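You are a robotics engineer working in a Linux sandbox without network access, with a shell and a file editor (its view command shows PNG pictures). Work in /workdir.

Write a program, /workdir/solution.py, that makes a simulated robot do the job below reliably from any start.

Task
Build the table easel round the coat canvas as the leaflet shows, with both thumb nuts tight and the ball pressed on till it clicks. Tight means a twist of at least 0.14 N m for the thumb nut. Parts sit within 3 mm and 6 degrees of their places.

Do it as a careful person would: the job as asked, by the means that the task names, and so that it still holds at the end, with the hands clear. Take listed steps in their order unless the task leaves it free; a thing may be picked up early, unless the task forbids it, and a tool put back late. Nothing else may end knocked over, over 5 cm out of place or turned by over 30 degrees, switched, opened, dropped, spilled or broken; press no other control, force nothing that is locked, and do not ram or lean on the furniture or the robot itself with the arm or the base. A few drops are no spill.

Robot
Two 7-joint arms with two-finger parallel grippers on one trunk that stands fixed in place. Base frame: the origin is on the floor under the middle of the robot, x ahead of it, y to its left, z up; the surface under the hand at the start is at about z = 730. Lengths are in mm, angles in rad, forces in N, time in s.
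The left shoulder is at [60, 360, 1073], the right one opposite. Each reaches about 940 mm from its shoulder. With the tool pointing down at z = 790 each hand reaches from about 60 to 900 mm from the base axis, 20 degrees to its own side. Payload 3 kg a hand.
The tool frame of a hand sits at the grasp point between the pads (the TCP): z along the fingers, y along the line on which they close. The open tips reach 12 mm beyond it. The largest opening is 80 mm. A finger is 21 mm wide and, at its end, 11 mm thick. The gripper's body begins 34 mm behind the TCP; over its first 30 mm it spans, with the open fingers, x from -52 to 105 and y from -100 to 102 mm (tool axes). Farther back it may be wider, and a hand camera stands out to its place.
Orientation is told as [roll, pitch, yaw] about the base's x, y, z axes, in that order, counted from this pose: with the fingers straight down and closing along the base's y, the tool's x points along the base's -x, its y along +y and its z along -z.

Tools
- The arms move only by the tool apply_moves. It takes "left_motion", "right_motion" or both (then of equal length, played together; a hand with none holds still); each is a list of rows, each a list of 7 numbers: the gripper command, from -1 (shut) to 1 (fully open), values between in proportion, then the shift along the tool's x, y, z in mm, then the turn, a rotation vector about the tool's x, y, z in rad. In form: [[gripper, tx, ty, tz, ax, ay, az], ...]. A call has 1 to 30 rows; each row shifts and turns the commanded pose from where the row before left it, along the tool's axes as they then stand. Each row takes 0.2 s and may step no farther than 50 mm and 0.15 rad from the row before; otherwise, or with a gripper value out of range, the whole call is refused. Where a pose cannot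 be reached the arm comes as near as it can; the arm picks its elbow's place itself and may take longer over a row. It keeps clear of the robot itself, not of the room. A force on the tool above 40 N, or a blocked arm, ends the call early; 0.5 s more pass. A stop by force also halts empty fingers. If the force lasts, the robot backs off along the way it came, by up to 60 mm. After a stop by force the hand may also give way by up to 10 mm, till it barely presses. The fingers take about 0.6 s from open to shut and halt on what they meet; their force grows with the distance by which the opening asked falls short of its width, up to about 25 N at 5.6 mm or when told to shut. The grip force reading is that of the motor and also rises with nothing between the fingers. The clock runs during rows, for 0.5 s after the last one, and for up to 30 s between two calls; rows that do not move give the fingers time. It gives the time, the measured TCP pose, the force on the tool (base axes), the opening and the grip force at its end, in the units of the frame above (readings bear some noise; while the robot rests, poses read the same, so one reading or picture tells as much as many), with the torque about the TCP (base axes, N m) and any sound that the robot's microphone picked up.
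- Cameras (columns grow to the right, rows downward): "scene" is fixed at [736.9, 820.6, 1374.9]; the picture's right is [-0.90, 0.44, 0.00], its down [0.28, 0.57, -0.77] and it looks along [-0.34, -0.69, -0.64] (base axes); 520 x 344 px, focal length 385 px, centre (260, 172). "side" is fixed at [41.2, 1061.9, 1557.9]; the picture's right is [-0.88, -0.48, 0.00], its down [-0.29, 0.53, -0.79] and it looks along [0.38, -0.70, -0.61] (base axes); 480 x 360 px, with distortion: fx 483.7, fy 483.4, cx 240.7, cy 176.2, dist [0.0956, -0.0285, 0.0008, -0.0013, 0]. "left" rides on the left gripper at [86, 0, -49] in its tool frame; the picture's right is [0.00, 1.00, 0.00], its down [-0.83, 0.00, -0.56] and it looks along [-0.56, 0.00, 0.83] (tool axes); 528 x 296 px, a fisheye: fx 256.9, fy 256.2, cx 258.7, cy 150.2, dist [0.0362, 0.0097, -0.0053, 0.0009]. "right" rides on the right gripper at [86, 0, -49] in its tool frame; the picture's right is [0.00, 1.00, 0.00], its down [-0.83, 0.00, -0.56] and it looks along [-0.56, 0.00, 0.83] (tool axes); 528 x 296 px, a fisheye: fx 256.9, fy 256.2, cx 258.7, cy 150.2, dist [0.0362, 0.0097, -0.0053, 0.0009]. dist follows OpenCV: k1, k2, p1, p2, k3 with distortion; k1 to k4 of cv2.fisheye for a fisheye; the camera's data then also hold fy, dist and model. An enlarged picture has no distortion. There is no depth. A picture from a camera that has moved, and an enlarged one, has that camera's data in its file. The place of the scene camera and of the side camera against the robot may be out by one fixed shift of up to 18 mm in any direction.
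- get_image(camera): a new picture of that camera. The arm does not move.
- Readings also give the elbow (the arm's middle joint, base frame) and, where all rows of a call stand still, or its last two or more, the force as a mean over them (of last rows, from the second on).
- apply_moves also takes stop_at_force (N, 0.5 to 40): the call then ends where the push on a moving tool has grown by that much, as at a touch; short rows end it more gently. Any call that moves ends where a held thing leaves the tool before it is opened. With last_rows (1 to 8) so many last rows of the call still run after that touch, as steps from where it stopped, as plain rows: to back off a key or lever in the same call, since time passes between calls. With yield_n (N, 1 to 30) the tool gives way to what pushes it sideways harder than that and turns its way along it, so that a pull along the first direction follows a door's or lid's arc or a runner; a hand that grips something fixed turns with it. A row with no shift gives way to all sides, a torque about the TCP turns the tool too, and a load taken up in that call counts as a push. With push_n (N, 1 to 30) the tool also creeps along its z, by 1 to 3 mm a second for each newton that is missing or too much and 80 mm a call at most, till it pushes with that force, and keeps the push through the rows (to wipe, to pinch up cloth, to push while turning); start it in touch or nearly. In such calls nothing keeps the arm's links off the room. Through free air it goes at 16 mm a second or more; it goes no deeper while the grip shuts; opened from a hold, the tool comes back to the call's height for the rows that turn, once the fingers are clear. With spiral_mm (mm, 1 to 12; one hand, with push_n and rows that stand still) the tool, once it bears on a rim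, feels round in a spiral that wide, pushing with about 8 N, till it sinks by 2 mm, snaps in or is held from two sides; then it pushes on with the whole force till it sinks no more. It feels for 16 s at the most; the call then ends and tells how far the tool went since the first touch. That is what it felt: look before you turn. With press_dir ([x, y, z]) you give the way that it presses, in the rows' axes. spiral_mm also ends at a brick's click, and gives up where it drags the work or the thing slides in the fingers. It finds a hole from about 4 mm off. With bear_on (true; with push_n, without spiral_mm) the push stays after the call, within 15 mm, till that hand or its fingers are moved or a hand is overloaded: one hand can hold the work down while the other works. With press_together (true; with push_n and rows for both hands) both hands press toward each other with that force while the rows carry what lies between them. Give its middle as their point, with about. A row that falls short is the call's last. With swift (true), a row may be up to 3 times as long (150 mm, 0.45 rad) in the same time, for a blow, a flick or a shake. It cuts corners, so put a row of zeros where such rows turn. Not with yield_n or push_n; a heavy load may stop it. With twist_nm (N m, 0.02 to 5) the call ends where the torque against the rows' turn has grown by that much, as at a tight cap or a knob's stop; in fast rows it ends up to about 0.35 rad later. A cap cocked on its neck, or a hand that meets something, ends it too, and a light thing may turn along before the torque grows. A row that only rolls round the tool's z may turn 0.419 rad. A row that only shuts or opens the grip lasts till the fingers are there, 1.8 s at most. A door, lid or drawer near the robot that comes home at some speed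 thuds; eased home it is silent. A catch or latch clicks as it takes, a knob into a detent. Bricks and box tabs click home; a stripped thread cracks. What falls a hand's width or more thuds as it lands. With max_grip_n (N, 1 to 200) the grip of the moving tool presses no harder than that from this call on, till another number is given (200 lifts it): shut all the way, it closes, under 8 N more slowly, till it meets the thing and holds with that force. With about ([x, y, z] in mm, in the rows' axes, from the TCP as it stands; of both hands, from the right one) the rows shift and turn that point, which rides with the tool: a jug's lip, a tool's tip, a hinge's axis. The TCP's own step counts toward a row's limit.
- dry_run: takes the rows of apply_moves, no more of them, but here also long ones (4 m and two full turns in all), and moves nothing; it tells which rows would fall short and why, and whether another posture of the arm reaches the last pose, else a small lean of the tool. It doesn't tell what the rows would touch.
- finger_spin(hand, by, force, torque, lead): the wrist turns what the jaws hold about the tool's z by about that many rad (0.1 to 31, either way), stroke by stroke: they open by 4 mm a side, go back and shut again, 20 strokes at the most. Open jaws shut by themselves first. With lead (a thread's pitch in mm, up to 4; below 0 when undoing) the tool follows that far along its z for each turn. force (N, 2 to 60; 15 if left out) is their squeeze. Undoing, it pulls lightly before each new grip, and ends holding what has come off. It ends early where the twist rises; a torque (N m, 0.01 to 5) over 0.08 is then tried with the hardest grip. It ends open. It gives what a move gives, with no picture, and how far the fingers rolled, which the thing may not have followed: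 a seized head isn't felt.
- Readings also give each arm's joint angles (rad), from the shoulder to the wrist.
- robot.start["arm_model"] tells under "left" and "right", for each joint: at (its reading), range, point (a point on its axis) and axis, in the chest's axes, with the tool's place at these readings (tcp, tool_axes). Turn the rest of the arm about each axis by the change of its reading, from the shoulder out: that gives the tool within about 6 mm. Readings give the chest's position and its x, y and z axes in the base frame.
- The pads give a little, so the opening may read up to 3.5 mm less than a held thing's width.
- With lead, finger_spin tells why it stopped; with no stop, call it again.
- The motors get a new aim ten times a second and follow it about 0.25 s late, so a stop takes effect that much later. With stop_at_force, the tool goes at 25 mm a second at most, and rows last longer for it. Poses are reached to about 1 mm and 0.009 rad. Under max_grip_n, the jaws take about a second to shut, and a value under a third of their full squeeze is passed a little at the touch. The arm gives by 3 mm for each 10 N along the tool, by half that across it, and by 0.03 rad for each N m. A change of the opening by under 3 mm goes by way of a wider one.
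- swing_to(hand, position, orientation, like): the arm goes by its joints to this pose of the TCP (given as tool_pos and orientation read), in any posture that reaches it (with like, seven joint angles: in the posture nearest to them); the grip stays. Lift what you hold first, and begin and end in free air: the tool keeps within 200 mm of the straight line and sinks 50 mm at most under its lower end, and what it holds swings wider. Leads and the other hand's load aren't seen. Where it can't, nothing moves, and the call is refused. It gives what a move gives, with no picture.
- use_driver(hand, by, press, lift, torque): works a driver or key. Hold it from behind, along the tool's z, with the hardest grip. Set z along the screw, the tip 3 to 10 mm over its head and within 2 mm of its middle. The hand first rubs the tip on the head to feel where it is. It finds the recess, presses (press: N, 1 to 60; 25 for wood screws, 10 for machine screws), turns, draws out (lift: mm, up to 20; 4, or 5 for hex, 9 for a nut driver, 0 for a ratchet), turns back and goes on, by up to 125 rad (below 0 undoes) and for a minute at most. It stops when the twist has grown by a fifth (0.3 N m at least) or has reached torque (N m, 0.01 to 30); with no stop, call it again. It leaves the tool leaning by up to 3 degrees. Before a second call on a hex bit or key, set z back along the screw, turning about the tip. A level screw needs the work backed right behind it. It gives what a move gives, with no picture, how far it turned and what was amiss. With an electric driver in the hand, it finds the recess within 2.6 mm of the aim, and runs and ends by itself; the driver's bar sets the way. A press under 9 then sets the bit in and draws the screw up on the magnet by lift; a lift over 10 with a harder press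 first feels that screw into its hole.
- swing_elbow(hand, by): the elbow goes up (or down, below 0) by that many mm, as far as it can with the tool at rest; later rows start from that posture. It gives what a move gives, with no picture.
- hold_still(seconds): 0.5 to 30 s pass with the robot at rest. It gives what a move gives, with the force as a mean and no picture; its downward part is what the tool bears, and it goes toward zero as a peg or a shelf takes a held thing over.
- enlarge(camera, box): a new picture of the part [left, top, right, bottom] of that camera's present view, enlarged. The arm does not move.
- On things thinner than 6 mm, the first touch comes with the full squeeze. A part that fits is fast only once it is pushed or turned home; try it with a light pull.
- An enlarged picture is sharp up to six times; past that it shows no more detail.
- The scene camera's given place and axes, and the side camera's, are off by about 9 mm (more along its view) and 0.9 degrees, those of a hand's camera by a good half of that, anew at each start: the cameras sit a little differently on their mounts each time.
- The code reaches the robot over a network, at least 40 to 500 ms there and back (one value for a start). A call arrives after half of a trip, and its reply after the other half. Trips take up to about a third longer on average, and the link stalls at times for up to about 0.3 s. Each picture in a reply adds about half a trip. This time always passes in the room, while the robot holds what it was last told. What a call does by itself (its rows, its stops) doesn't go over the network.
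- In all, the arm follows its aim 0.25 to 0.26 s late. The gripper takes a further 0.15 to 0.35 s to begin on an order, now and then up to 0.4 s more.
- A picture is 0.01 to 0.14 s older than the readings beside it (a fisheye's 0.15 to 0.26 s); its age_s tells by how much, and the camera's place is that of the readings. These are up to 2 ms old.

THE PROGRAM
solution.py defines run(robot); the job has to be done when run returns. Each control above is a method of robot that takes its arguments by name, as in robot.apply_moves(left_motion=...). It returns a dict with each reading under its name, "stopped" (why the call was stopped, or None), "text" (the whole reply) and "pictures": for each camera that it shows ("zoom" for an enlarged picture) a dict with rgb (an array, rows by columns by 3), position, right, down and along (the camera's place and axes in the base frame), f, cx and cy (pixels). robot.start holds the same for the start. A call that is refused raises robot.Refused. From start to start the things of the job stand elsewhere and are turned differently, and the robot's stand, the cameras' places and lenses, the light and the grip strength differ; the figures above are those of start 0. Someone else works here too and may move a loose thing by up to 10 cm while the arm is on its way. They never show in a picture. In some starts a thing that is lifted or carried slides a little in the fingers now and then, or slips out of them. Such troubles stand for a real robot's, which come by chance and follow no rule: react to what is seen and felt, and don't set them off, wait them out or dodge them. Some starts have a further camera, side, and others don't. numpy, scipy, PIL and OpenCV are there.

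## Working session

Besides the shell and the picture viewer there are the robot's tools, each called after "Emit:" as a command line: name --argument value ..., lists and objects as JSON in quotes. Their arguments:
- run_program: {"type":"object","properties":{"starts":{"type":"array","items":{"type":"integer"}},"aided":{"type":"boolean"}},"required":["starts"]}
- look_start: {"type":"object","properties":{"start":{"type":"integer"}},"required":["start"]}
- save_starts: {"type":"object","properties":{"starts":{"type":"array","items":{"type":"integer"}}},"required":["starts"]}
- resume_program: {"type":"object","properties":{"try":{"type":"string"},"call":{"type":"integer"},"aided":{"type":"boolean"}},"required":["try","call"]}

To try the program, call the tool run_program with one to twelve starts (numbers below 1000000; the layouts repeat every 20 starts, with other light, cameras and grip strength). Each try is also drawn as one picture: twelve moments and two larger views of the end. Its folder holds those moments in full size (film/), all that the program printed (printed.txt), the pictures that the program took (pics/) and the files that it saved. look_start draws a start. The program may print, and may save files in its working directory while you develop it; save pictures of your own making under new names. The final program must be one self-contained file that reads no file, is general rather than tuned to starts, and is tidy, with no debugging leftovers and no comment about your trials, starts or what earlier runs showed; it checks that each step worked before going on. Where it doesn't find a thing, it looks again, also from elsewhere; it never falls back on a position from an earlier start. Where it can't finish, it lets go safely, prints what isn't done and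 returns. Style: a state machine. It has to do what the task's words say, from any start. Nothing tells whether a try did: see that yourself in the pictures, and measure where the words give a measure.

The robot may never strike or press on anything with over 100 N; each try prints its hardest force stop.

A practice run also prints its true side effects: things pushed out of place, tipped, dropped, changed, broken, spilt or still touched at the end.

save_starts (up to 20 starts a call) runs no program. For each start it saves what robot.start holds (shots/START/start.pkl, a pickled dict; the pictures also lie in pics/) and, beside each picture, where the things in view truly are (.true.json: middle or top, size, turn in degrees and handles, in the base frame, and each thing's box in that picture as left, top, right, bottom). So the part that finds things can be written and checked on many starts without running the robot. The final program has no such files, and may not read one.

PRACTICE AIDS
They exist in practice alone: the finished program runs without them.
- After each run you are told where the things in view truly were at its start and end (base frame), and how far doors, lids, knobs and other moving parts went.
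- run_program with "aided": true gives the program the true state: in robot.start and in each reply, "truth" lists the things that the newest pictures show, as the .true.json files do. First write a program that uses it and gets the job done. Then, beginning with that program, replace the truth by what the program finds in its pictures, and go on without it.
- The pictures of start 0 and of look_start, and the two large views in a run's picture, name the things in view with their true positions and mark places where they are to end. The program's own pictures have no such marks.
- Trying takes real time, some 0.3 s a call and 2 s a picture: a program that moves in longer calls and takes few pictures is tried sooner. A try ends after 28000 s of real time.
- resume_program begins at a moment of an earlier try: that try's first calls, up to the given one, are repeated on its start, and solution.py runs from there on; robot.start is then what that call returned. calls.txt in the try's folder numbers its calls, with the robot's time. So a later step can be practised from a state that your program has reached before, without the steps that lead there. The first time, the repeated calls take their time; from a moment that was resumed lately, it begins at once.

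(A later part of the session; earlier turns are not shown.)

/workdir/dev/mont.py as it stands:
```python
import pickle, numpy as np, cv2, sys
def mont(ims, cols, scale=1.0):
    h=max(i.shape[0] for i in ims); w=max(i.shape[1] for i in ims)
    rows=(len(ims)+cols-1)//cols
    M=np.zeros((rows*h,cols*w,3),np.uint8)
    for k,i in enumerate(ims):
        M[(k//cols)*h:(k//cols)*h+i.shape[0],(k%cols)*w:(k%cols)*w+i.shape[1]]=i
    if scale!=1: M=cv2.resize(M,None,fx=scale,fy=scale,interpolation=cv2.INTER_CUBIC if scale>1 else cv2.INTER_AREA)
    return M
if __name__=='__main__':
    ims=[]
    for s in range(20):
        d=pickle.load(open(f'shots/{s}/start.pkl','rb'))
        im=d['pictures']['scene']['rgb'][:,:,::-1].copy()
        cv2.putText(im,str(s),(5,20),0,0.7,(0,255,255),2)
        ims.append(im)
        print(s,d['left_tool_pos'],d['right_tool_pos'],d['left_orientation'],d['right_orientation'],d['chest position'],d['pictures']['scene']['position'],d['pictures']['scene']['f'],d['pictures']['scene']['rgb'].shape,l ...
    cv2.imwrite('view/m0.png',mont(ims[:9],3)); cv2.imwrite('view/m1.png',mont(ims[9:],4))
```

Emit:
run_program --starts '[1]' --aided true

```text
start 1: the program ran to its end; ended at 7 s after 12 calls; force stops 0; side effects: none; picture: runs/002_start1/film.png
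truly, at the start (base frame, mm): easel upright middle [565.0, 217.0, 753.0], turned 109.0 degrees; brass peg middle [580.0, -75.0, 744.0], turned 44.0 degrees; easel upright middle [617.0, 217.0, 753.0], turned 109.0 degrees; brass peg middle [493.0, -176.0, 750.0], turned -5.0 degrees; easel ledge middle [687.0, 215.0, 746.0], turned -90.0 degrees; head rail middle [766.0, 253.0, 747.0], turned -99.0 degrees; easel mast middle [825.0, 216.0, 755.0], turned 159.0 degrees; coat canvas middle [820.0, -295.0, 813.0], turned -90.0 degrees; canvas clamp middle [635.0, -414.0, 738.0], turned -128.0 degrees; pencil drawer middle [613.0, -175.0, 749.0], turned -90.0 degrees; blue water pot middle [511.0, -38.0, 750.0], turned -121.0 degrees; short red brush middle [743.0, -245.0, 751.0], turned -180.0 degrees; thumb nut middle [775.0, -340.0, 745.0], turned -173.0 degrees; thumb nut middle [687.0, -410.0, 737.0], turned 179.0 degrees; ball finial middle [715.0, -141.0, 750.0], turned 2.0 degrees; easel box middle [738.0, -20.0, 770.0], turned -90.0 degrees
truly, at the end (base frame, mm): easel upright middle [565.0, 217.0, 753.0], turned 109.0 degrees; brass peg middle [580.0, -75.0, 744.0], turned 44.0 degrees; easel upright middle [617.0, 217.0, 753.0], turned 109.0 degrees; brass peg middle [493.0, -176.0, 750.0], turned -5.0 degrees; easel ledge middle [687.0, 215.0, 746.0], turned -90.0 degrees; head rail middle [766.0, 253.0, 747.0], turned -99.0 degrees; easel mast middle [825.0, 216.0, 755.0], turned 159.0 degrees; coat canvas middle [820.0, -295.0, 813.0], turned -90.0 degrees; canvas clamp middle [635.0, -414.0, 738.0], turned -128.0 degrees; pencil drawer middle [613.0, -175.0, 749.0], turned -90.0 degrees; blue water pot middle [511.0, -38.0, 750.0], turned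 -121.0 degrees; short red brush middle [743.0, -245.0, 751.0], turned -180.0 degrees; thumb nut middle [775.0, -340.0, 745.0], turned -173.0 degrees; thumb nut middle [687.0, -410.0, 737.0], turned 179.0 degrees; ball finial middle [715.0, -141.0, 750.0], turned 2.0 degrees; easel box middle [738.0, -20.0, 770.0], turned -90.0 degrees
eft_joint angles: [0.208, 0.098, 0.119, 2.112, -0.014, 0.935, 0.333]
left_elbow: [169.1, 327.1, 1381.4]
right_tool_pos: [499.9, -401.7, 1099.1]
right_orientation: [0.002, -0.004, 0.0]
right_ft_force: [-0.8, 0.0, -0.6]
right_moment: [0.03, 0.02, 0.02]
right_opening: 79.7
right_grip_force: 0.0
right_joint angles: [-0.019, -0.344, -0.07, 2.363, -0.023, 1.119, -0.077]
right_elbow: [31.1, -365.1, 1398.8]
right joints allow a turn about the tool's z of: [2.269, -4.363]
chest position: [0.3, 0.1, 1073.1]
chest axes: [[1.0, 0.0, -0.0003], [0.0, 1.0, -0.0001], [0.0003, 0.0001, 1.0]] ['stopped', 'text', 'clock', 'left_tool_pos', 'left_orientation', 'left_ft_force', 'left_moment', 'left_opening', 'left_grip_force', 'left_joint angles', 'left_elbow', 'right_tool_pos', 'right_orientation', 'right_ft_force', 'right_moment', 'right_opening', 'right_grip_force', 'right_joint angles', 'right_elbow', "right joints allow a turn about the tool's z of", 'chest position', 'chest axes', 'truth', 'pictures'] []
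clock: 3.2
left_tool_pos: [758.6, 81.0, 1010.7]
left_orientation: [0.0, -0.344, 0.0]
left_ft_force: [-0.4, -0.1, -0.4]
left_moment: [0.01, -0.02, 0.0]
left_opening: 80.0
left_grip_force: 0.1
left_joint angles: [0.335, 0.536, 0.077, 1.564, -0.253, 0.74, 0.559]
left_elbow: [278.6, 277.6, 1303.5]
right_tool_pos: [500.2, -401.4, 1099.4]
right_orientation: [0.0, 0.0, 0.0]
right_ft_force: [0.9, 0.3, -0.3]
right_moment: [0.0, 0.02, -0.01]
right_opening: 79.7
right_grip_force: 0.0
right_joint angles: [-0.019, -0.34, -0.068, 2.358, -0.026, 1.122, -0.073]
right_elbow: [31.1, -366.7, 1396.3]
left joints allow a turn about the tool's z of: [4.538, -2.094]
chest position: [-0.1, 0.1, 1073.1]
chest axes: [[1.0, 0.0, 0.0001], [0.0, 1.0, -0.0001], [-0.0001, 0.0001, 1.0]] ['stopped', 'text', 'clock', 'left_tool_pos', 'left_orientation', 'left_ft_force', 'left_moment', 'left_opening', 'left_grip_force', 'left_joint angles', 'left_elbow', 'right_tool_pos', 'right_orientation', 'right_ft_force', 'right_moment', 'right_opening', 'right_grip_force', 'right_joint angles', 'right_elbow', "left joints allow a turn about the tool's z of", 'chest position', 'chest axes', 'truth', 'pictures'] []
taken
2.83 times; it has an f, cx and cy of its own {'position': array([ 660.5,   80.4, 1027.2]), 'right': array([-1.2e-03,  1.0e+00, -5.0e-04]), 'down': array([0.5838, 0.0011, 0.8119]), 'along': array([ 8.119e-01,  7.000e-04, -5.838e-01]), 'f': 727.6, 'cx': -148.4, 'cy': -55.2, 'age_s': 0.171} (528, 528, 3)
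```

```bash
cd /workdir; ls -R runs | head -80; head -c 1500 runs/002_start1/printed.txt; cat runs/002_start1/calls.txt
```

```text
runs:
002_start1

runs/002_start1:
calls.txt
film
film.png
pics
printed.txt
solution.py

runs/002_start1/film:
00_0s.png
01_0s.png
02_0s.png
03_5s.png
04_5s.png
05_5s.png
06_5s.png
07_5s.png
08_5s.png
09_7s.png
10_7s.png
11_7s.png

runs/002_start1/pics:
000_left.json
000_left.png
000_right.json
000_right.png
000_scene.json
000_scene.png
000_side.json
000_side.png
003_left.json
003_left.png
004_zoom.json
004_zoom.png
005_zoom.json
005_zoom.png
006_zoom.json
006_zoom.png
007_zoom.json
007_zoom.png
008_zoom.json
008_zoom.png
010_zoom.json
010_zoom.png
011_zoom.json
011_zoom.png
012_zoom.json
012_zoom.png
013_zoom.json
013_zoom.png
/workdir/runs/002_start1 ['.link', 'solution.py', 'printed.txt', 'pics'] 3.13.15 (main, Aug  5 2026, 12:25:43) [GCC 15.3.0] ['Refused', 'start']
clock: 1.5
left_tool_pos: [589.4, 182.5, 1010.6]
left_orientation: [0.0, 0.0, 0.0]
left_ft_force: [0.0, 0.1, 0.0]
left_moment: [0.02, 0.03, 0.01]
left_opening: 80.0
left_grip_force: 0.1
left_joint angles: [0.208, 0.098, 0.119, 2.112, -0.014, 0.935, 0.333]
left_elbow: [169.1, 327.1, 1381.4]
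right_tool_pos: [499.9, -401.7, 1099.1]
right_orientation: [0.002, -0.004, 0.0]
right_ft_force: [-0.8, 0.0, -0.6]
right_moment: [0.03, 0.02, 0.02]
right_opening: 79.7
right_grip_force: 0.0
right_joint angles: [-0.019, -0.344, -0.07, 2.363, -0.023, 1.119, -0.077]
right_elbow: [31.1, -365.1, 1398.8]
right joints allow a turn about the tool's z of: [2.269, -4.363]
chest position: [0.3, 0.1, 1073.1]
chest axes: [[1.0, 0.0, -0.0003], [0.0, 1.0, -0.0001], [0.0003, 0.0001, 1.0]] ['stopped', 'text', 'clock', 'left_tool_pos', 'left_orientation', 'left_ft_force', 'left_moment', 'left_opening', 'left_grip_force', 'left_joint angles', 'left_elbow', 'right_tool_pos', 'right_orientation', 'right_ft_force', 'right_moment', 'right_opening', 'right_grip_force', 'right_joint angles', 'right_elbow', "right joints allow a turn about the tool's z of", 'chest position', 'chest axes', 'truth', 'pictures'] []
clock: 3.2
left_tool_pos: [758.6, 81.0, 1010.7]
left_orientation: [0.0, -0.344, 0.0]
left_ft_force: [-0.4, -0.1, -0.4]
left_moment: [0.01, -0.02, 0.0]
left_opening: 1 1.5 s apply_moves
2 3.2 s apply_moves
3 3.4 s get_image
4 3.7 s enlarge
5 4.0 s enlarge
6 4.4 s enlarge
7 4.7 s enlarge
8 5.1 s enlarge
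9 5.4 s enlarge
10 5.7 s enlarge
11 6.1 s enlarge
12 6.4 s enlarge
```

View /workdir/runs/002_start1/film.png

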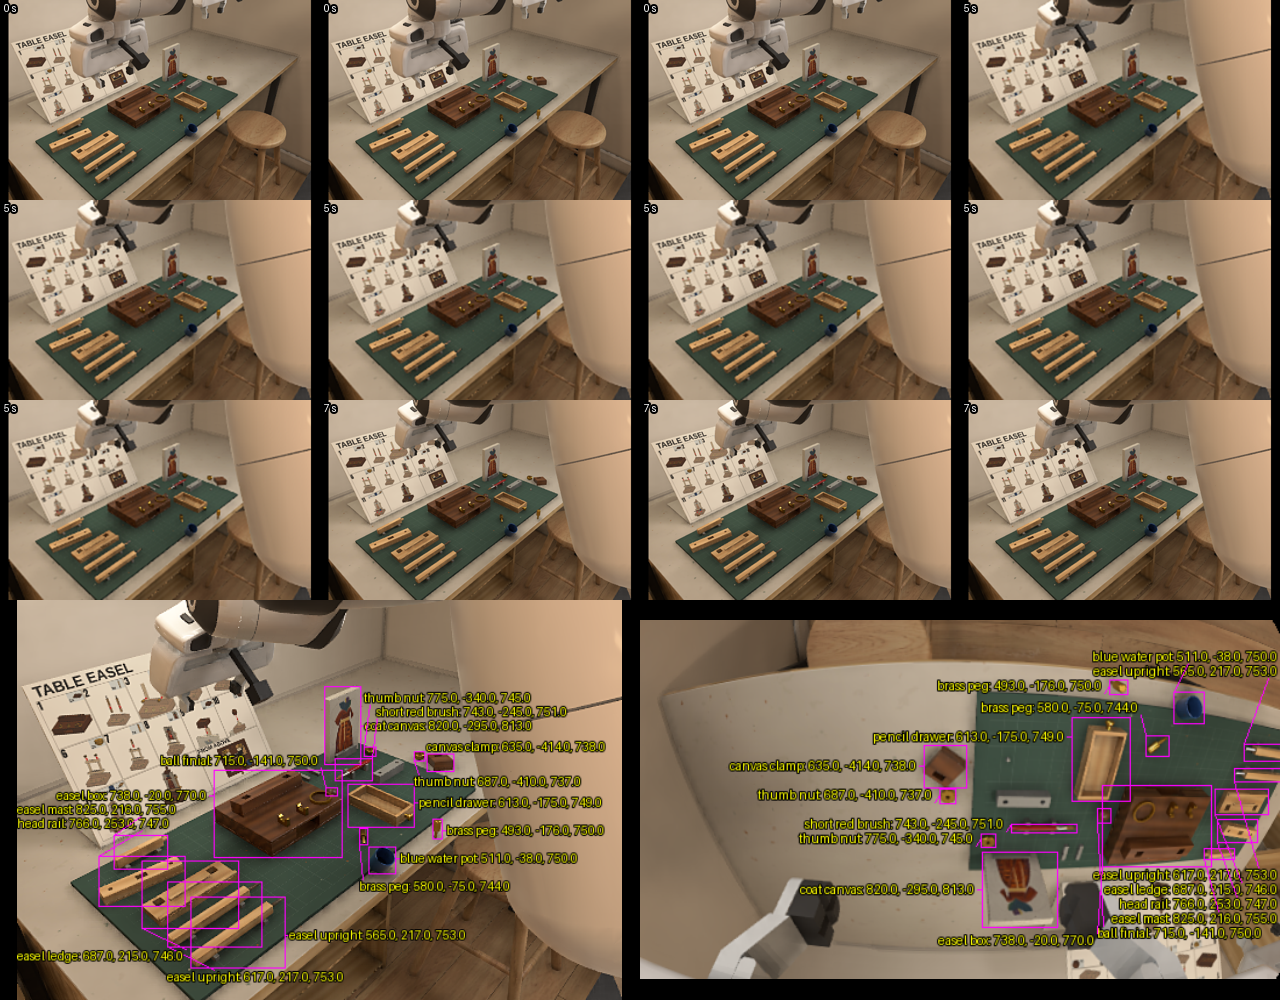

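```bash
cd /workdir; python3 - <<'E'
import cv2,sys,glob
sys.path.insert(0,'dev')
from mont import mont
ims=[cv2.imread(f)[::-1,::-1] for f in sorted(glob.glob('runs/002_start1/pics/*zoom.png'))][::-1]
ims=[ims[i] for i in (0,3,6,1,4,7,2,5,8)]
cv2.imwrite('view/a.png',mont(ims,3))
cv2.imwrite('view/b.png',cv2.resize(cv2.imread('runs/002_start1/pics/003_left.png')[::-1,::-1],None,fx=2,fy=2))
E
```

```text
(no output)
```

View /workdir/view/a.png

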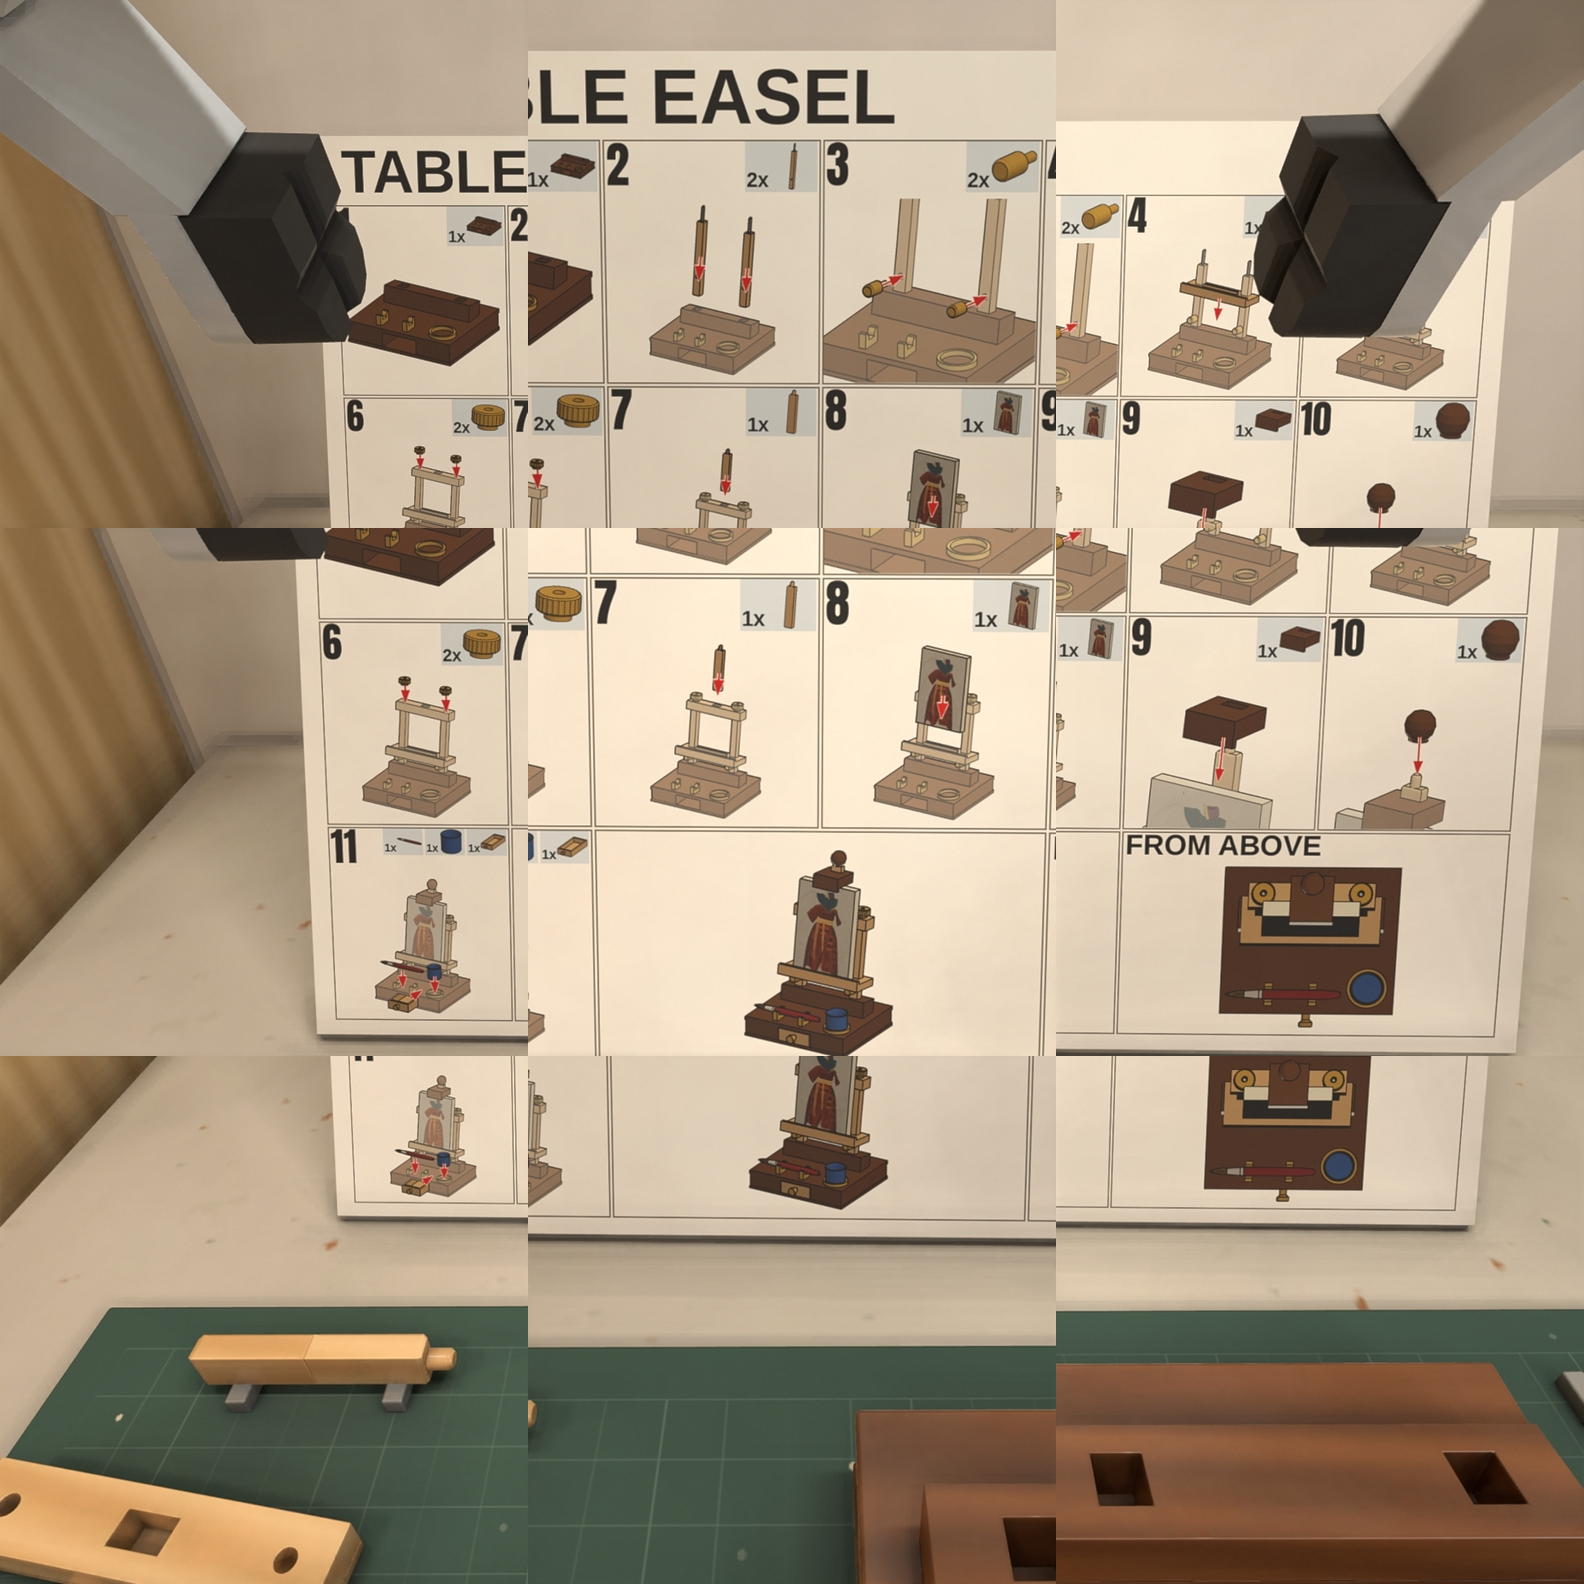

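```bash
cd /workdir; pip list 2>/dev/null | head -50; which gcc g++ cc clang; cat > dev/ex.py <<'E'
import numpy as np, cv2, os, sys, pickle
from scipy.spatial.transform import Rotation as Rot
R0=np.diag([-1.,1,-1])
def pose(r,h):
    return np.array(r[h+'_tool_pos'],float), Rot.from_euler('xyz',r[h+'_orientation']).as_matrix()@R0
def rows(p0,Ra,p1,Rb,g):
    dr=Rot.from_matrix(Ra.T@Rb).as_rotvec()
    n=int(max(1,np.ceil(np.linalg.norm(p1-p0)/45),np.ceil(np.linalg.norm(dr)/0.14)))
    out=[];R=Ra
    for i in range(n):
        out.append([g,*(R.T@(p1-p0)/n),*(dr/n)]); R=R@Rot.from_rotvec(dr/n).as_matrix()
    return [[float(v) for v in r] for r in out]
CP=np.array([86.,0,-49]); CR=np.array([[0,1,0],[-0.8257,0,-0.5642],[-0.5642,0,0.8257]]).T
class Ex:
    def __init__(s,robot):
        s.robot=robot; s.r=robot.start; s.log=[]
    def go(s,h,p,R,g=1):
        if np.shape(R)==(3,): R=Rot.from_euler('xyz',R).as_matrix()@R0
        p0,Ra=pose(s.r,h)
        rr=rows(p0,Ra,np.array(p,float),R,g)+[[g,0,0,0,0,0,0]]*2
        while rr:
            s.r=s.robot.apply_moves(**{h+'_motion':rr[:30]}); rr=rr[30:]
            if s.r['stopped']: print('STOP',s.r['stopped'])
        p1,R1=pose(s.r,h)
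        if np.linalg.norm(p1-p)>4: print('short',h,p,p1)
    def aim(s,h,P,d,yaw,elev):
        """camera d from P, looking with heading yaw and down by elev (deg)"""
        R=Rot.from_euler('xyz',[0,np.radians(elev-55.65),np.radians(yaw)]).as_matrix()@R0
        al=R@CR[:,2]
        s.go(h,np.array(P)-al*d-R@CP,R)
    def zoom(s,h,P,size,name):
        p,R=pose(s.r,h); c=p+R@CP; q=(R@CR).T@(np.array(P)-c)
        rr=np.hypot(q[0],q[1]); th=np.arctan2(rr,q[2]); thd=th*(1+0.0362*th**2+0.0097*th**4)
        u=258.7+256.9*thd*q[0]/max(rr,1e-9); v=150.2+256.2*thd*q[1]/max(rr,1e-9)
        w=size/2/np.linalg.norm(q)*257
        box=[int(max(0,u-w)),int(max(0,v-w)),int(min(528,u+w)),int(min(296,v+w))]
        try: z=s.robot.enlarge(camera=h,box=box)
        except s.robot.Refused as e:
            print(name,box,e); return
        print(name,box,z['text'][:20])
        s.log.append((name,h,z['pictures']['zoom'],p,R,z.get('truth')))
        pickle.dump(s.log,open('log.pkl','wb'))
E
cat > solution.py <<'E'
import sys; sys.path.insert(0,'/workdir/dev')
from ex import *
def run(robot):
    e=Ex(robot)
    e.go('right',[500,-400,1100],[0,0,0])
    e.go('left',[760,80,1040],[0,-0.45,0])
    robot.get_image(camera='left')
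    for y0 in range(70,250,45):
        for x0 in range(140,400,45):
            z=robot.enlarge(camera='left',box=[x0,y0,x0+66,y0+66])
            e.log.append(((x0,y0),z['pictures']['zoom']))
    pickle.dump(e.log,open('log.pkl','wb'))
E
```

```text
which: no gcc in (/usr/local/sbin:/usr/local/bin:/usr/sbin:/usr/bin:/sbin:/bin)
which: no g++ in (/usr/local/sbin:/usr/local/bin:/usr/sbin:/usr/bin:/sbin:/bin)
which: no cc in (/usr/local/sbin:/usr/local/bin:/usr/sbin:/usr/bin:/sbin:/bin)
which: no clang in (/usr/local/sbin:/usr/local/bin:/usr/sbin:/usr/bin:/sbin:/bin)
```

Emit:
run_program --starts '[1]'

```text
start 1: the program ran to its end; ended at 12 s after 27 calls; force stops 0; side effects: none; picture: runs/003_start1/film.png
truly, at the start (base frame, mm): easel upright middle [565.0, 217.0, 753.0], turned 109.0 degrees; brass peg middle [580.0, -75.0, 744.0], turned 44.0 degrees; easel upright middle [617.0, 217.0, 753.0], turned 109.0 degrees; brass peg middle [493.0, -176.0, 750.0], turned -5.0 degrees; easel ledge middle [687.0, 215.0, 746.0], turned -90.0 degrees; head rail middle [766.0, 253.0, 747.0], turned -99.0 degrees; easel mast middle [825.0, 216.0, 755.0], turned 159.0 degrees; coat canvas middle [820.0, -295.0, 813.0], turned -90.0 degrees; canvas clamp middle [635.0, -414.0, 738.0], turned -128.0 degrees; pencil drawer middle [613.0, -175.0, 749.0], turned -90.0 degrees; blue water pot middle [511.0, -38.0, 750.0], turned -121.0 degrees; short red brush middle [743.0, -245.0, 751.0], turned -180.0 degrees; thumb nut middle [775.0, -340.0, 745.0], turned -173.0 degrees; thumb nut middle [687.0, -410.0, 737.0], turned 179.0 degrees; ball finial middle [715.0, -141.0, 750.0], turned 2.0 degrees; easel box middle [738.0, -20.0, 770.0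], turned -90.0 degrees
truly, at the end (base frame, mm): easel upright middle [565.0, 217.0, 753.0], turned 109.0 degrees; brass peg middle [580.0, -75.0, 744.0], turned 44.0 degrees; easel upright middle [617.0, 217.0, 753.0], turned 109.0 degrees; brass peg middle [493.0, -176.0, 750.0], turned -5.0 degrees; easel ledge middle [687.0, 215.0, 746.0], turned -90.0 degrees; head rail middle [766.0, 253.0, 747.0], turned -99.0 degrees; easel mast middle [825.0, 216.0, 755.0], turned 159.0 degrees; coat canvas middle [820.0, -295.0, 813.0], turned -90.0 degrees; canvas clamp middle [635.0, -414.0, 738.0], turned -128.0 degrees; pencil drawer middle [613.0, -175.0, 749.0], turned -90.0 degrees; blue water pot middle [511.0, -38.0, 750.0], turned -121.0 degrees; short red brush middle [743.0, -245.0, 751.0], turned -180.0 degrees; thumb nut middle [775.0, -340.0, 745.0], turned -173.0 degrees; thumb nut middle [687.0, -410.0, 737.0], turned 179.0 degrees; ball finial middle [715.0, -141.0, 750.0], turned 2.0 degrees; easel box middle [738.0, -20.0, 770.0], turned -90.0 degrees
```

```bash
cd /workdir; python3 -c "import pkgutil; print([m.name for m in pkgutil.iter_modules() if 'site-packages' in str(m.module_finder)])"; python3 - <<'E'
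import cv2,pickle,numpy as np
L=pickle.load(open('runs/003_start1/log.pkl','rb'))
F=1500.
W,H=2000,1500
M=np.zeros((H,W,3),np.uint8)
for k,z in L:
    s=F/z['f']
    A=np.array([[s,0,1000-s*z['cx']],[0,s,650-s*z['cy']]])
    m=cv2.warpAffine(np.ones(z['rgb'].shape[:2],np.uint8),A,(W,H),flags=0)
    w=cv2.warpAffine(z['rgb'],A,(W,H),flags=cv2.INTER_CUBIC)
    m=cv2.erode(m,np.ones((5,5)))
    M[m>0]=w[m>0]
print([round(z['f']) for k,z in L])
M=M[::-1,::-1,::-1]
cv2.imwrite('view/leaf.png',M)
E
```

```text
['OpenGL', 'PIL', 'absl', 'etils', 'fsspec', 'glfw', 'importlib_resources', 'mujoco', 'numpy', 'scipy', 'typing_extensions', 'zipp']
[1753, 1917, 1962, 1904, 1709, 1442, 1827, 1970, 1970, 1962, 1788, 1534, 1759, 1934, 1970, 1911, 1717, 1452, 1636, 1750, 1812, 1731, 1598, 1324]
```

View /workdir/view/leaf.png

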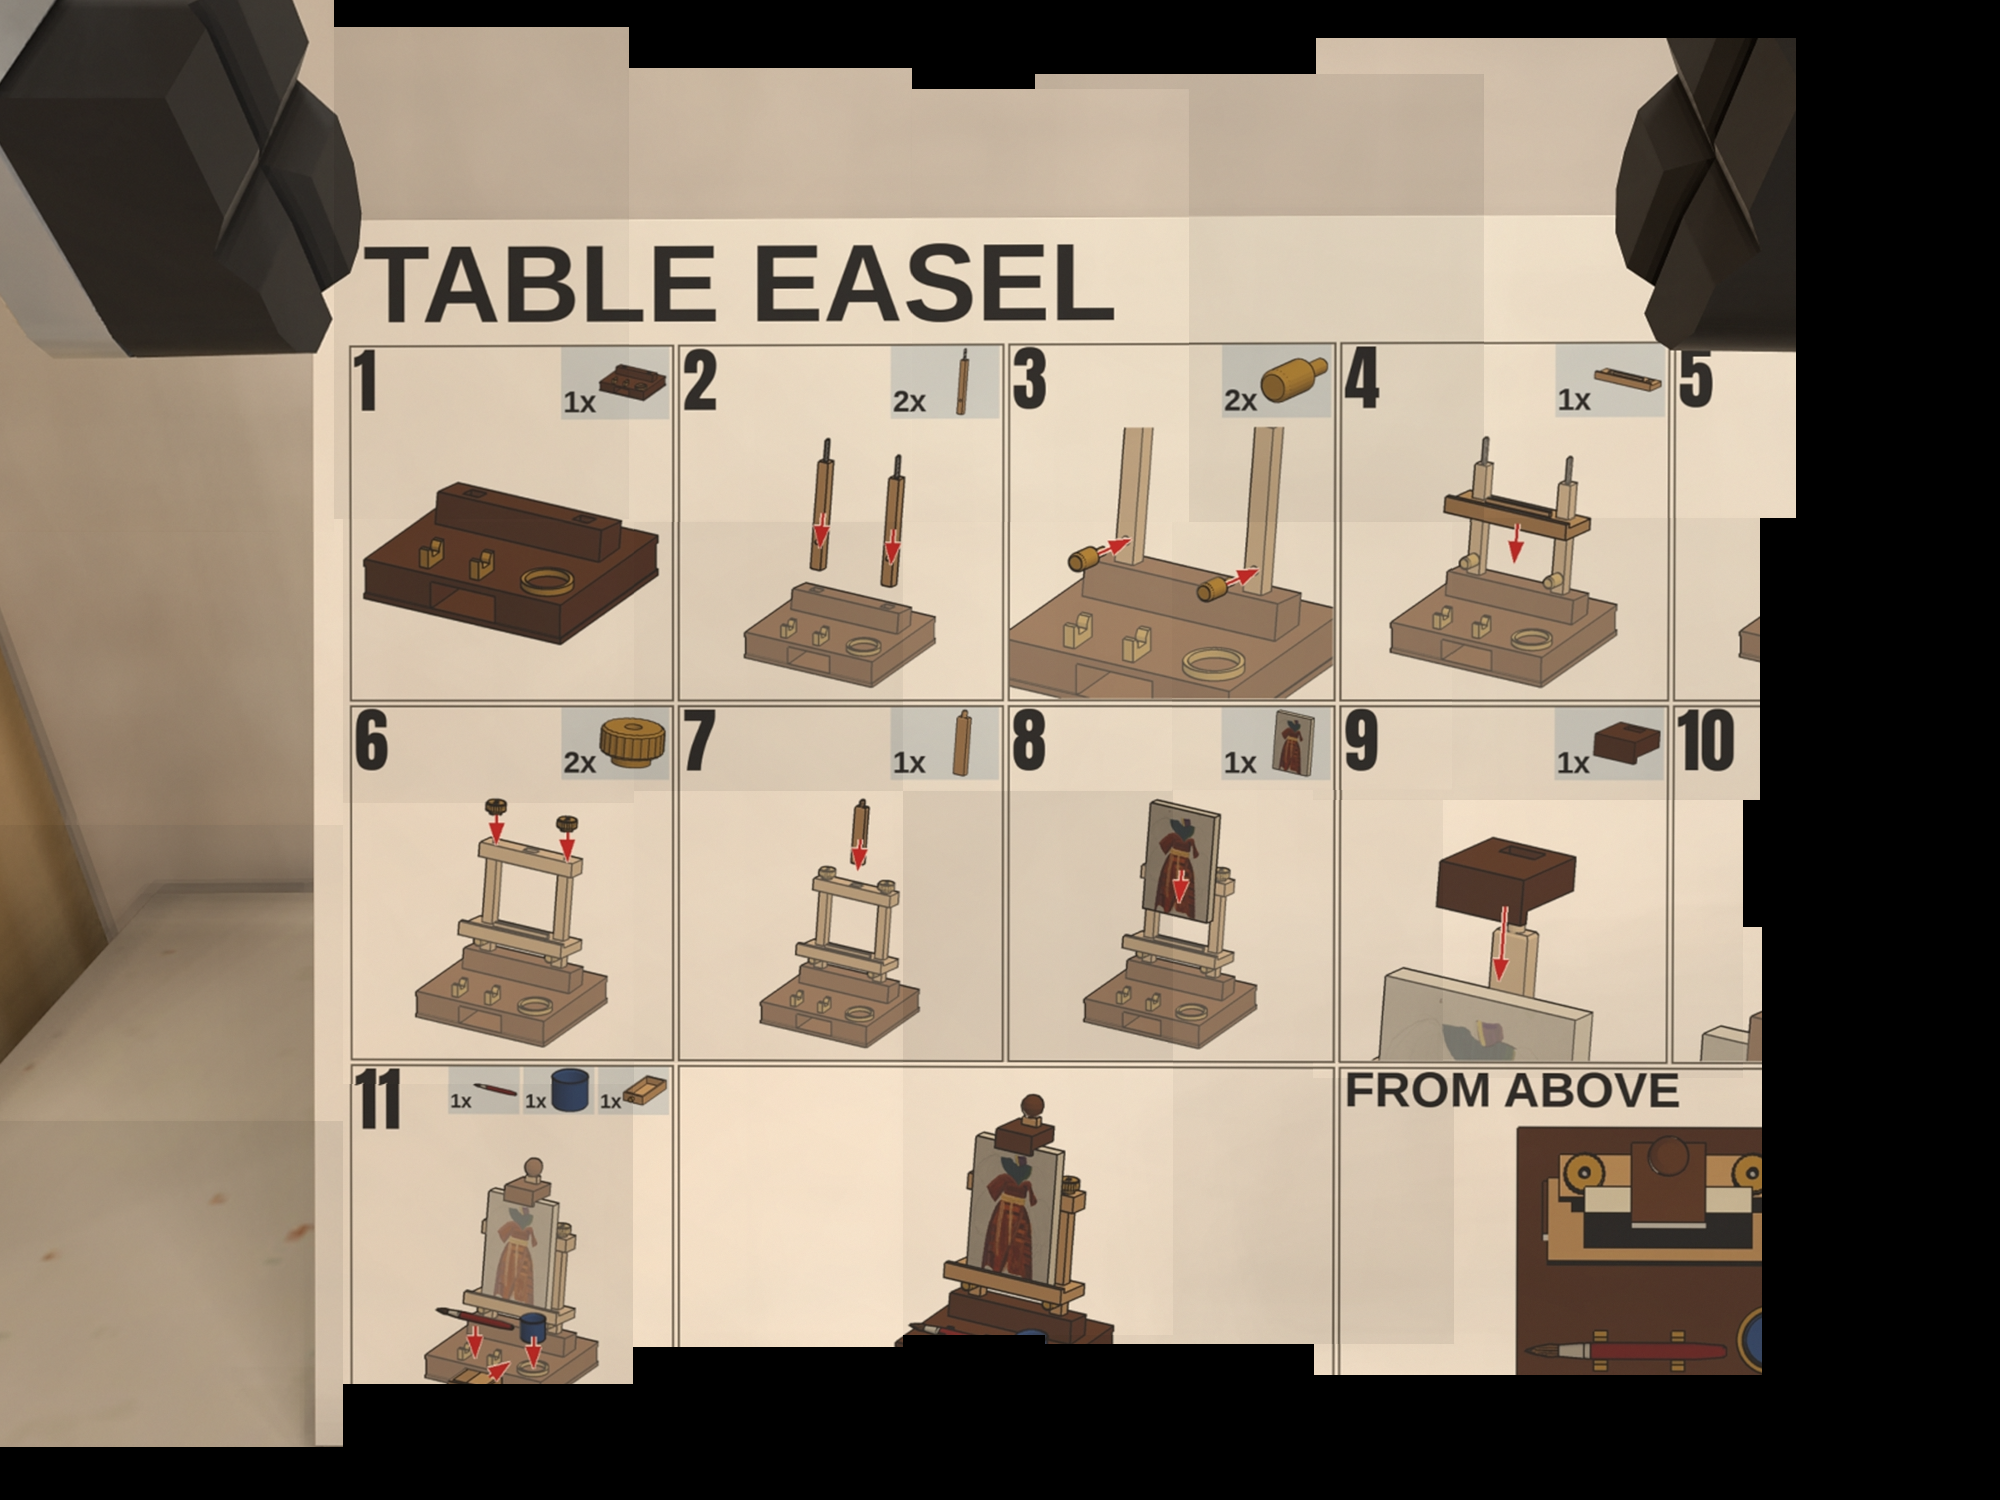

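```bash
cd /workdir; cat > solution.py <<'E'
import sys; sys.path.insert(0,'/workdir/dev')
from ex import *
def run(robot):
    e=Ex(robot)
    e.go('right',[450,-500,1100],[0,0,0])
    L='left'
    def views(h,P,d,name,size,angs):
        for yaw,el in angs:
            e.aim(h,P,d,yaw,el); e.zoom(h,P,size,f'{name}_{yaw}_{el}')
    views(L,[600,265,750],280,'upr',190,[(0,88),(0,50),(-60,50),(60,50)])
    views(L,[687,265,750],280,'ledge',150,[(0,88),(0,50),(-60,50),(-90,45)])
    views(L,[715,265,750],260,'rail',130,[(0,88),(0,50),(-60,50)])
    views(L,[775,266,755],260,'mast',110,[(0,88),(0,50),(-50,60)])
    views(L,[687,30,780],300,'box',190,[(0,88),(0,50),(-60,50),(0,30)])
    e.go('left',[450,500,1100],[0,0,0])
E
python3 - <<'E'
import json,glob
for s in (16,):
    for t in json.load(open(f'/workdir/shots/{s}/pics/000_scene.true.json'))['things']: print(t)
E
sed -i 's/\[600,265,750\]/[491,267,753]/; s/\[687,265,750\]/[587,265,750]/; s/\[715,265,750\]/[650,333,750]/; s/\[775,266,755\]/[725,266,755]/; s/\[687,30,780\]/[637,30,780]/' solution.py
cat >> solution.py <<'E'
    R='right'
    e.go(R,[500,-300,1100],[0,0,0])
    views(R,[579,-121,746],220,'clamp',60,[(0,88),(0,50),(70,50),(-70,50)])
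    views(R,[444,-82,749],240,'drawer',140,[(0,88),(0,55),(70,50),(-40,55)])
    views(R,[388,-194,750],200,'pegup',45,[(0,88),(60,50)])
    views(R,[674,-270,744],240,'peg',45,[(0,70),(40,60)])
    views(R,[471,-375,737],200,'nut',35,[(0,88),(0,50)])
    views(R,[648,-360,742],220,'ball',35,[(0,70),(0,45)])
    views(R,[724,-370,745],260,'pot',45,[(0,70),(0,45)])
    views(R,[643,-195,751],260,'brush',130,[(0,75),(0,45)])
    views(R,[720,-245,813],280,'canvas',160,[(0,75),(0,35),(60,45)])
E
```

```text
{'name': 'easel upright', 'centre': [465.0, 267.0, 753.0], 'size': [14.0, 14.0, 166.0], 'yaw': 112.0, 'tilt': 90, 'foot_top_z': [746.0, 760.0], 'box': [265, 93, 290, 122]}
{'name': 'brass peg', 'centre': [674.0, -270.0, 744.0], 'size': [13.0, 13.0, 39.0], 'yaw': 131.0, 'tilt': 90, 'foot_top_z': [738.0, 751.0], 'box': [234, 255, 246, 260]}
{'name': 'easel upright', 'centre': [517.0, 267.0, 753.0], 'size': [14.0, 14.0, 166.0], 'yaw': 112.0, 'tilt': 90, 'foot_top_z': [746.0, 760.0], 'box': [277, 98, 302, 128]}
{'name': 'brass peg', 'centre': [388.0, -194.0, 750.0], 'size': [13.0, 13.0, 39.0], 'yaw': 125.0, 'tilt': 0, 'foot_top_z': [730.0, 769.0]}
{'name': 'easel ledge', 'centre': [587.0, 265.0, 746.0], 'size': [144.0, 51.0, 17.0], 'yaw': -90.0, 'tilt': 0, 'foot_top_z': [738.0, 755.0], 'box': [290, 107, 321, 140]}
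{'name': 'head rail', 'centre': [650.0, 333.0, 747.0], 'size': [130.0, 26.0, 18.0], 'yaw': 98.0, 'tilt': 0, 'foot_top_z': [738.0, 756.0], 'box': [320, 104, 339, 133]}
{'name': 'easel mast', 'centre': [725.0, 266.0, 755.0], 'size': [18.0, 10.0, 98.0], 'yaw': 162.0, 'tilt': 90, 'foot_top_z': [746.0, 764.0], 'box': [335, 127, 349, 147]}
{'name': 'coat canvas', 'centre': [720.0, -245.0, 813.0], 'size': [100.0, 16.0, 150.0], 'yaw': -90.0, 'tilt': 0, 'foot_top_z': [738.0, 888.0], 'box': [246, 222, 274, 277]}
{'name': 'canvas clamp', 'centre': [579.0, -121.0, 746.0], 'size': [44.0, 48.0, 22.0], 'yaw': 159.0, 'tilt': 8, 'foot_top_z': [732.0, 761.0], 'box': [232, 190, 254, 211]}
{'name': 'pencil drawer', 'centre': [444.0, -82.0, 749.0], 'size': [56.0, 134.0, 22.0], 'yaw': 150.0, 'tilt': 0, 'foot_top_z': [738.0, 760.0], 'box': [193, 157, 235, 187]}
{'name': 'blue water pot', 'centre': [724.0, -370.0, 745.0], 'size': [35.0, 34.0, 30.0], 'yaw': 52.0, 'tilt': 0, 'foot_top_z': [730.0, 760.0], 'box': [227, 292, 241, 309]}
{'name': 'short red brush', 'centre': [643.0, -195.0, 751.0], 'size': [10.0, 10.0, 120.0], 'yaw': -180.0, 'tilt': 90, 'foot_top_z': [745.0, 756.0], 'box': [234, 214, 258, 247]}
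{'name': 'thumb nut', 'centre': [471.0, -375.0, 737.0], 'size': [23.0, 23.0, 14.0], 'yaw': 60.0, 'tilt': 0, 'foot_top_z': [730.0, 744.0], 'box': [155, 246, 164, 255]}
{'name': 'thumb nut', 'centre': [742.0, -28.0, 745.0], 'size': [23.0, 23.0, 14.0], 'yaw': -74.0, 'tilt': 0, 'foot_top_z': [738.0, 752.0], 'box': [301, 200, 309, 208]}
{'name': 'ball finial', 'centre': [648.0, -360.0, 742.0], 'size': [24.0, 24.0, 24.0], 'yaw': 95.0, 'tilt': 0, 'foot_top_z': [730.0, 753.0], 'box': [209, 276, 218, 286]}
{'name': 'easel box', 'centre': [637.0, 30.0, 770.0], 'size': [180.0, 155.0, 63.0], 'yaw': -90.0, 'tilt': 0, 'foot_top_z': [738.0, 801.0], 'box': [249, 141, 320, 208]}
```

Emit:
run_program --starts '[16]' --aided true

```text
start 16: the program ran to its end; ended at 135 s after 85 calls; force stops 0; side effects: none; picture: runs/004_start16/film.png
truly, at the start (base frame, mm): easel upright middle [465.0, 267.0, 753.0], turned 112.0 degrees; brass peg middle [674.0, -270.0, 744.0], turned 131.0 degrees; easel upright middle [517.0, 267.0, 753.0], turned 112.0 degrees; brass peg middle [388.0, -194.0, 750.0], turned 125.0 degrees; easel ledge middle [587.0, 265.0, 746.0], turned -90.0 degrees; head rail middle [650.0, 333.0, 747.0], turned 98.0 degrees; easel mast middle [725.0, 266.0, 755.0], turned 162.0 degrees; coat canvas middle [720.0, -245.0, 813.0], turned -90.0 degrees; canvas clamp middle [579.0, -121.0, 746.0], turned 159.0 degrees; pencil drawer middle [444.0, -82.0, 749.0], turned 150.0 degrees; blue water pot middle [724.0, -370.0, 745.0], turned 52.0 degrees; short red brush middle [643.0, -195.0, 751.0], turned -180.0 degrees; thumb nut middle [471.0, -375.0, 737.0], turned 60.0 degrees; thumb nut middle [742.0, -28.0, 745.0], turned -74.0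 degrees; ball finial middle [648.0, -360.0, 742.0], turned 95.0 degrees; easel box middle [637.0, 30.0, 770.0], turned -90.0 degrees
truly, at the end (base frame, mm): easel upright middle [465.0, 267.0, 753.0], turned 112.0 degrees; brass peg middle [674.0, -270.0, 744.0], turned 131.0 degrees; easel upright middle [517.0, 267.0, 753.0], turned 112.0 degrees; brass peg middle [388.0, -194.0, 750.0], turned 125.0 degrees; easel ledge middle [587.0, 265.0, 746.0], turned -90.0 degrees; head rail middle [650.0, 333.0, 747.0], turned 98.0 degrees; easel mast middle [725.0, 266.0, 755.0], turned 162.0 degrees; coat canvas middle [720.0, -245.0, 813.0], turned -90.0 degrees; canvas clamp middle [579.0, -121.0, 746.0], turned 159.0 degrees; pencil drawer middle [444.0, -82.0, 749.0], turned 150.0 degrees; blue water pot middle [724.0, -370.0, 745.0], turned 52.0 degrees; short red brush middle [643.0, -195.0, 751.0], turned -180.0 degrees; thumb nut middle [471.0, -375.0, 737.0], turned 60.0 degrees; thumb nut middle [742.0, -28.0, 745.0], turned -74.0 degrees; ball finial middle [648.0, -360.0, 742.0], turned 95.0 degrees; easel leaflet middle [890.0, -31.0, 863.0], turned -92.0 degrees
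upr_0_88 [170, 62, 344, 236] 2.82 times; it has a
upr_0_50 [171, 63, 346, 238] 2.80 times; it has a
upr_-60_50 [172, 61, 347, 236] 2.80 times; it has a
upr_60_50 [171, 62, 344, 235] 2.83 times; it has a
ledge_0_88 [189, 81, 328, 219] 3.63 times; it has a
ledge_0_50 [191, 80, 328, 218] 3.65 times; it has a
ledge_-60_50 [188, 81, 325, 218] 3.67 times; it has a
ledge_-90_45 [189, 81, 327, 220] 3.62 times; it has a
rail_0_88 [194, 84, 323, 213] 3.93 times; it has a
rail_0_50 [194, 87, 322, 215] 3.96 times; it has a
rail_-60_50 [194, 86, 322, 214] 3.96 times; it has a
short left [762.38243391 266.         927.44302718] [748.  279.2 925.4]
mast_0_88 [193, 100, 303, 210] 4.62 times; it has a
mast_0_50 [204, 96, 312, 204] 4.74 times; it has a
mast_-50_60 [204, 95, 313, 204] 4.70 times; it has a
short left [672.99004094  30.         992.42082914] [672.1  47.6 987.7]
box_0_88 [161, 63, 327, 228] 2.96 times; it has a
box_0_50 [178, 67, 340, 230] 3.04 times; it has a
box_-60_50 [177, 69, 340, 232] 3.04 times; it has a
box_0_30 [176, 68, 339, 231] 3.03 times; it has a
clamp_0_88 [225, 119, 295, 189] 7.42 times; it has a
clamp_0_50 [221, 113, 292, 183] 7.35 times; it has a
clamp_70_50 [224, 114, 294, 184] 7.44 times; it has a
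clamp_-70_50 [223, 116, 294, 186] 7.36 times; it has a
drawer_0_88 [183, 76, 333, 226] 3.33 times; it has a
drawer_0_55 [184, 75, 334, 226] 3.31 times; it has a
drawer_70_50 [185, 74, 334, 223] 3.35 times; it has a
drawer_-40_55 [184, 75, 333, 224] 3.35 times; it has a
pegup_0_88 [229, 120, 287, 178] 7.67 times; it has a
pegup_60_50 [231, 120, 289, 178] 7.67 times; it has a
peg_0_70 [234, 127, 283, 176] 7.67 times; it has a
peg_40_60 [234, 126, 283, 174] 7.67 times; it has a
nut_0_88 [237, 129, 281, 174] 7.67 times; it has a
nut_0_50 [235, 128, 281, 174] 7.67 times; it has a
ball_0_70 [234, 129, 274, 169] 7.67 times; it has a
ball_0_45 [242, 128, 283, 169] 7.67 times; it has a
pot_0_70 [238, 128, 282, 172] 7.67 times; it has a
pot_0_45 [234, 128, 279, 172] 7.67 times; it has a
brush_0_75 [193, 86, 323, 216] 3.89 times; it has a
brush_0_45 [196, 84, 324, 212] 3.96 times; it has a
canvas_0_75 [183, 75, 331, 223] 3.38 times; it has a
canvas_0_35 [185, 76, 331, 223] 3.41 times; it has a
canvas_60_45 [184, 76, 332, 224] 3.38 times; it has a
```

```bash
cd /workdir; cat > dev/showlog.py <<'E'
import cv2,pickle,numpy as np,sys
sys.path.insert(0,'/workdir/dev')
from mont import mont
L=pickle.load(open(sys.argv[1]+'/log.pkl','rb'))
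a,b,c=int(sys.argv[2]),int(sys.argv[3]),int(sys.argv[4])
ims=[]
for i,l in list(enumerate(L))[a:b]:
    im=l[2]['rgb'][::-1,::-1,::-1].copy(); cv2.putText(im,f'{i} {l[0]}',(5,20),0,0.6,(0,255,255),2); ims.append(im)
cv2.imwrite(sys.argv[5],mont(ims,c,float(sys.argv[6]) if len(sys.argv)>6 else 1))
E
python3 dev/showlog.py runs/004_start16 0 9 3 view/a.png; python3 dev/showlog.py runs/004_start16 9 18 3 view/b.png; python3 dev/showlog.py runs/004_start16 18 30 4 view/c.png 0.8;  python3 dev/showlog.py runs/004_start16 30 42 4 view/d.png 0.8
```

```text
(no output)
```

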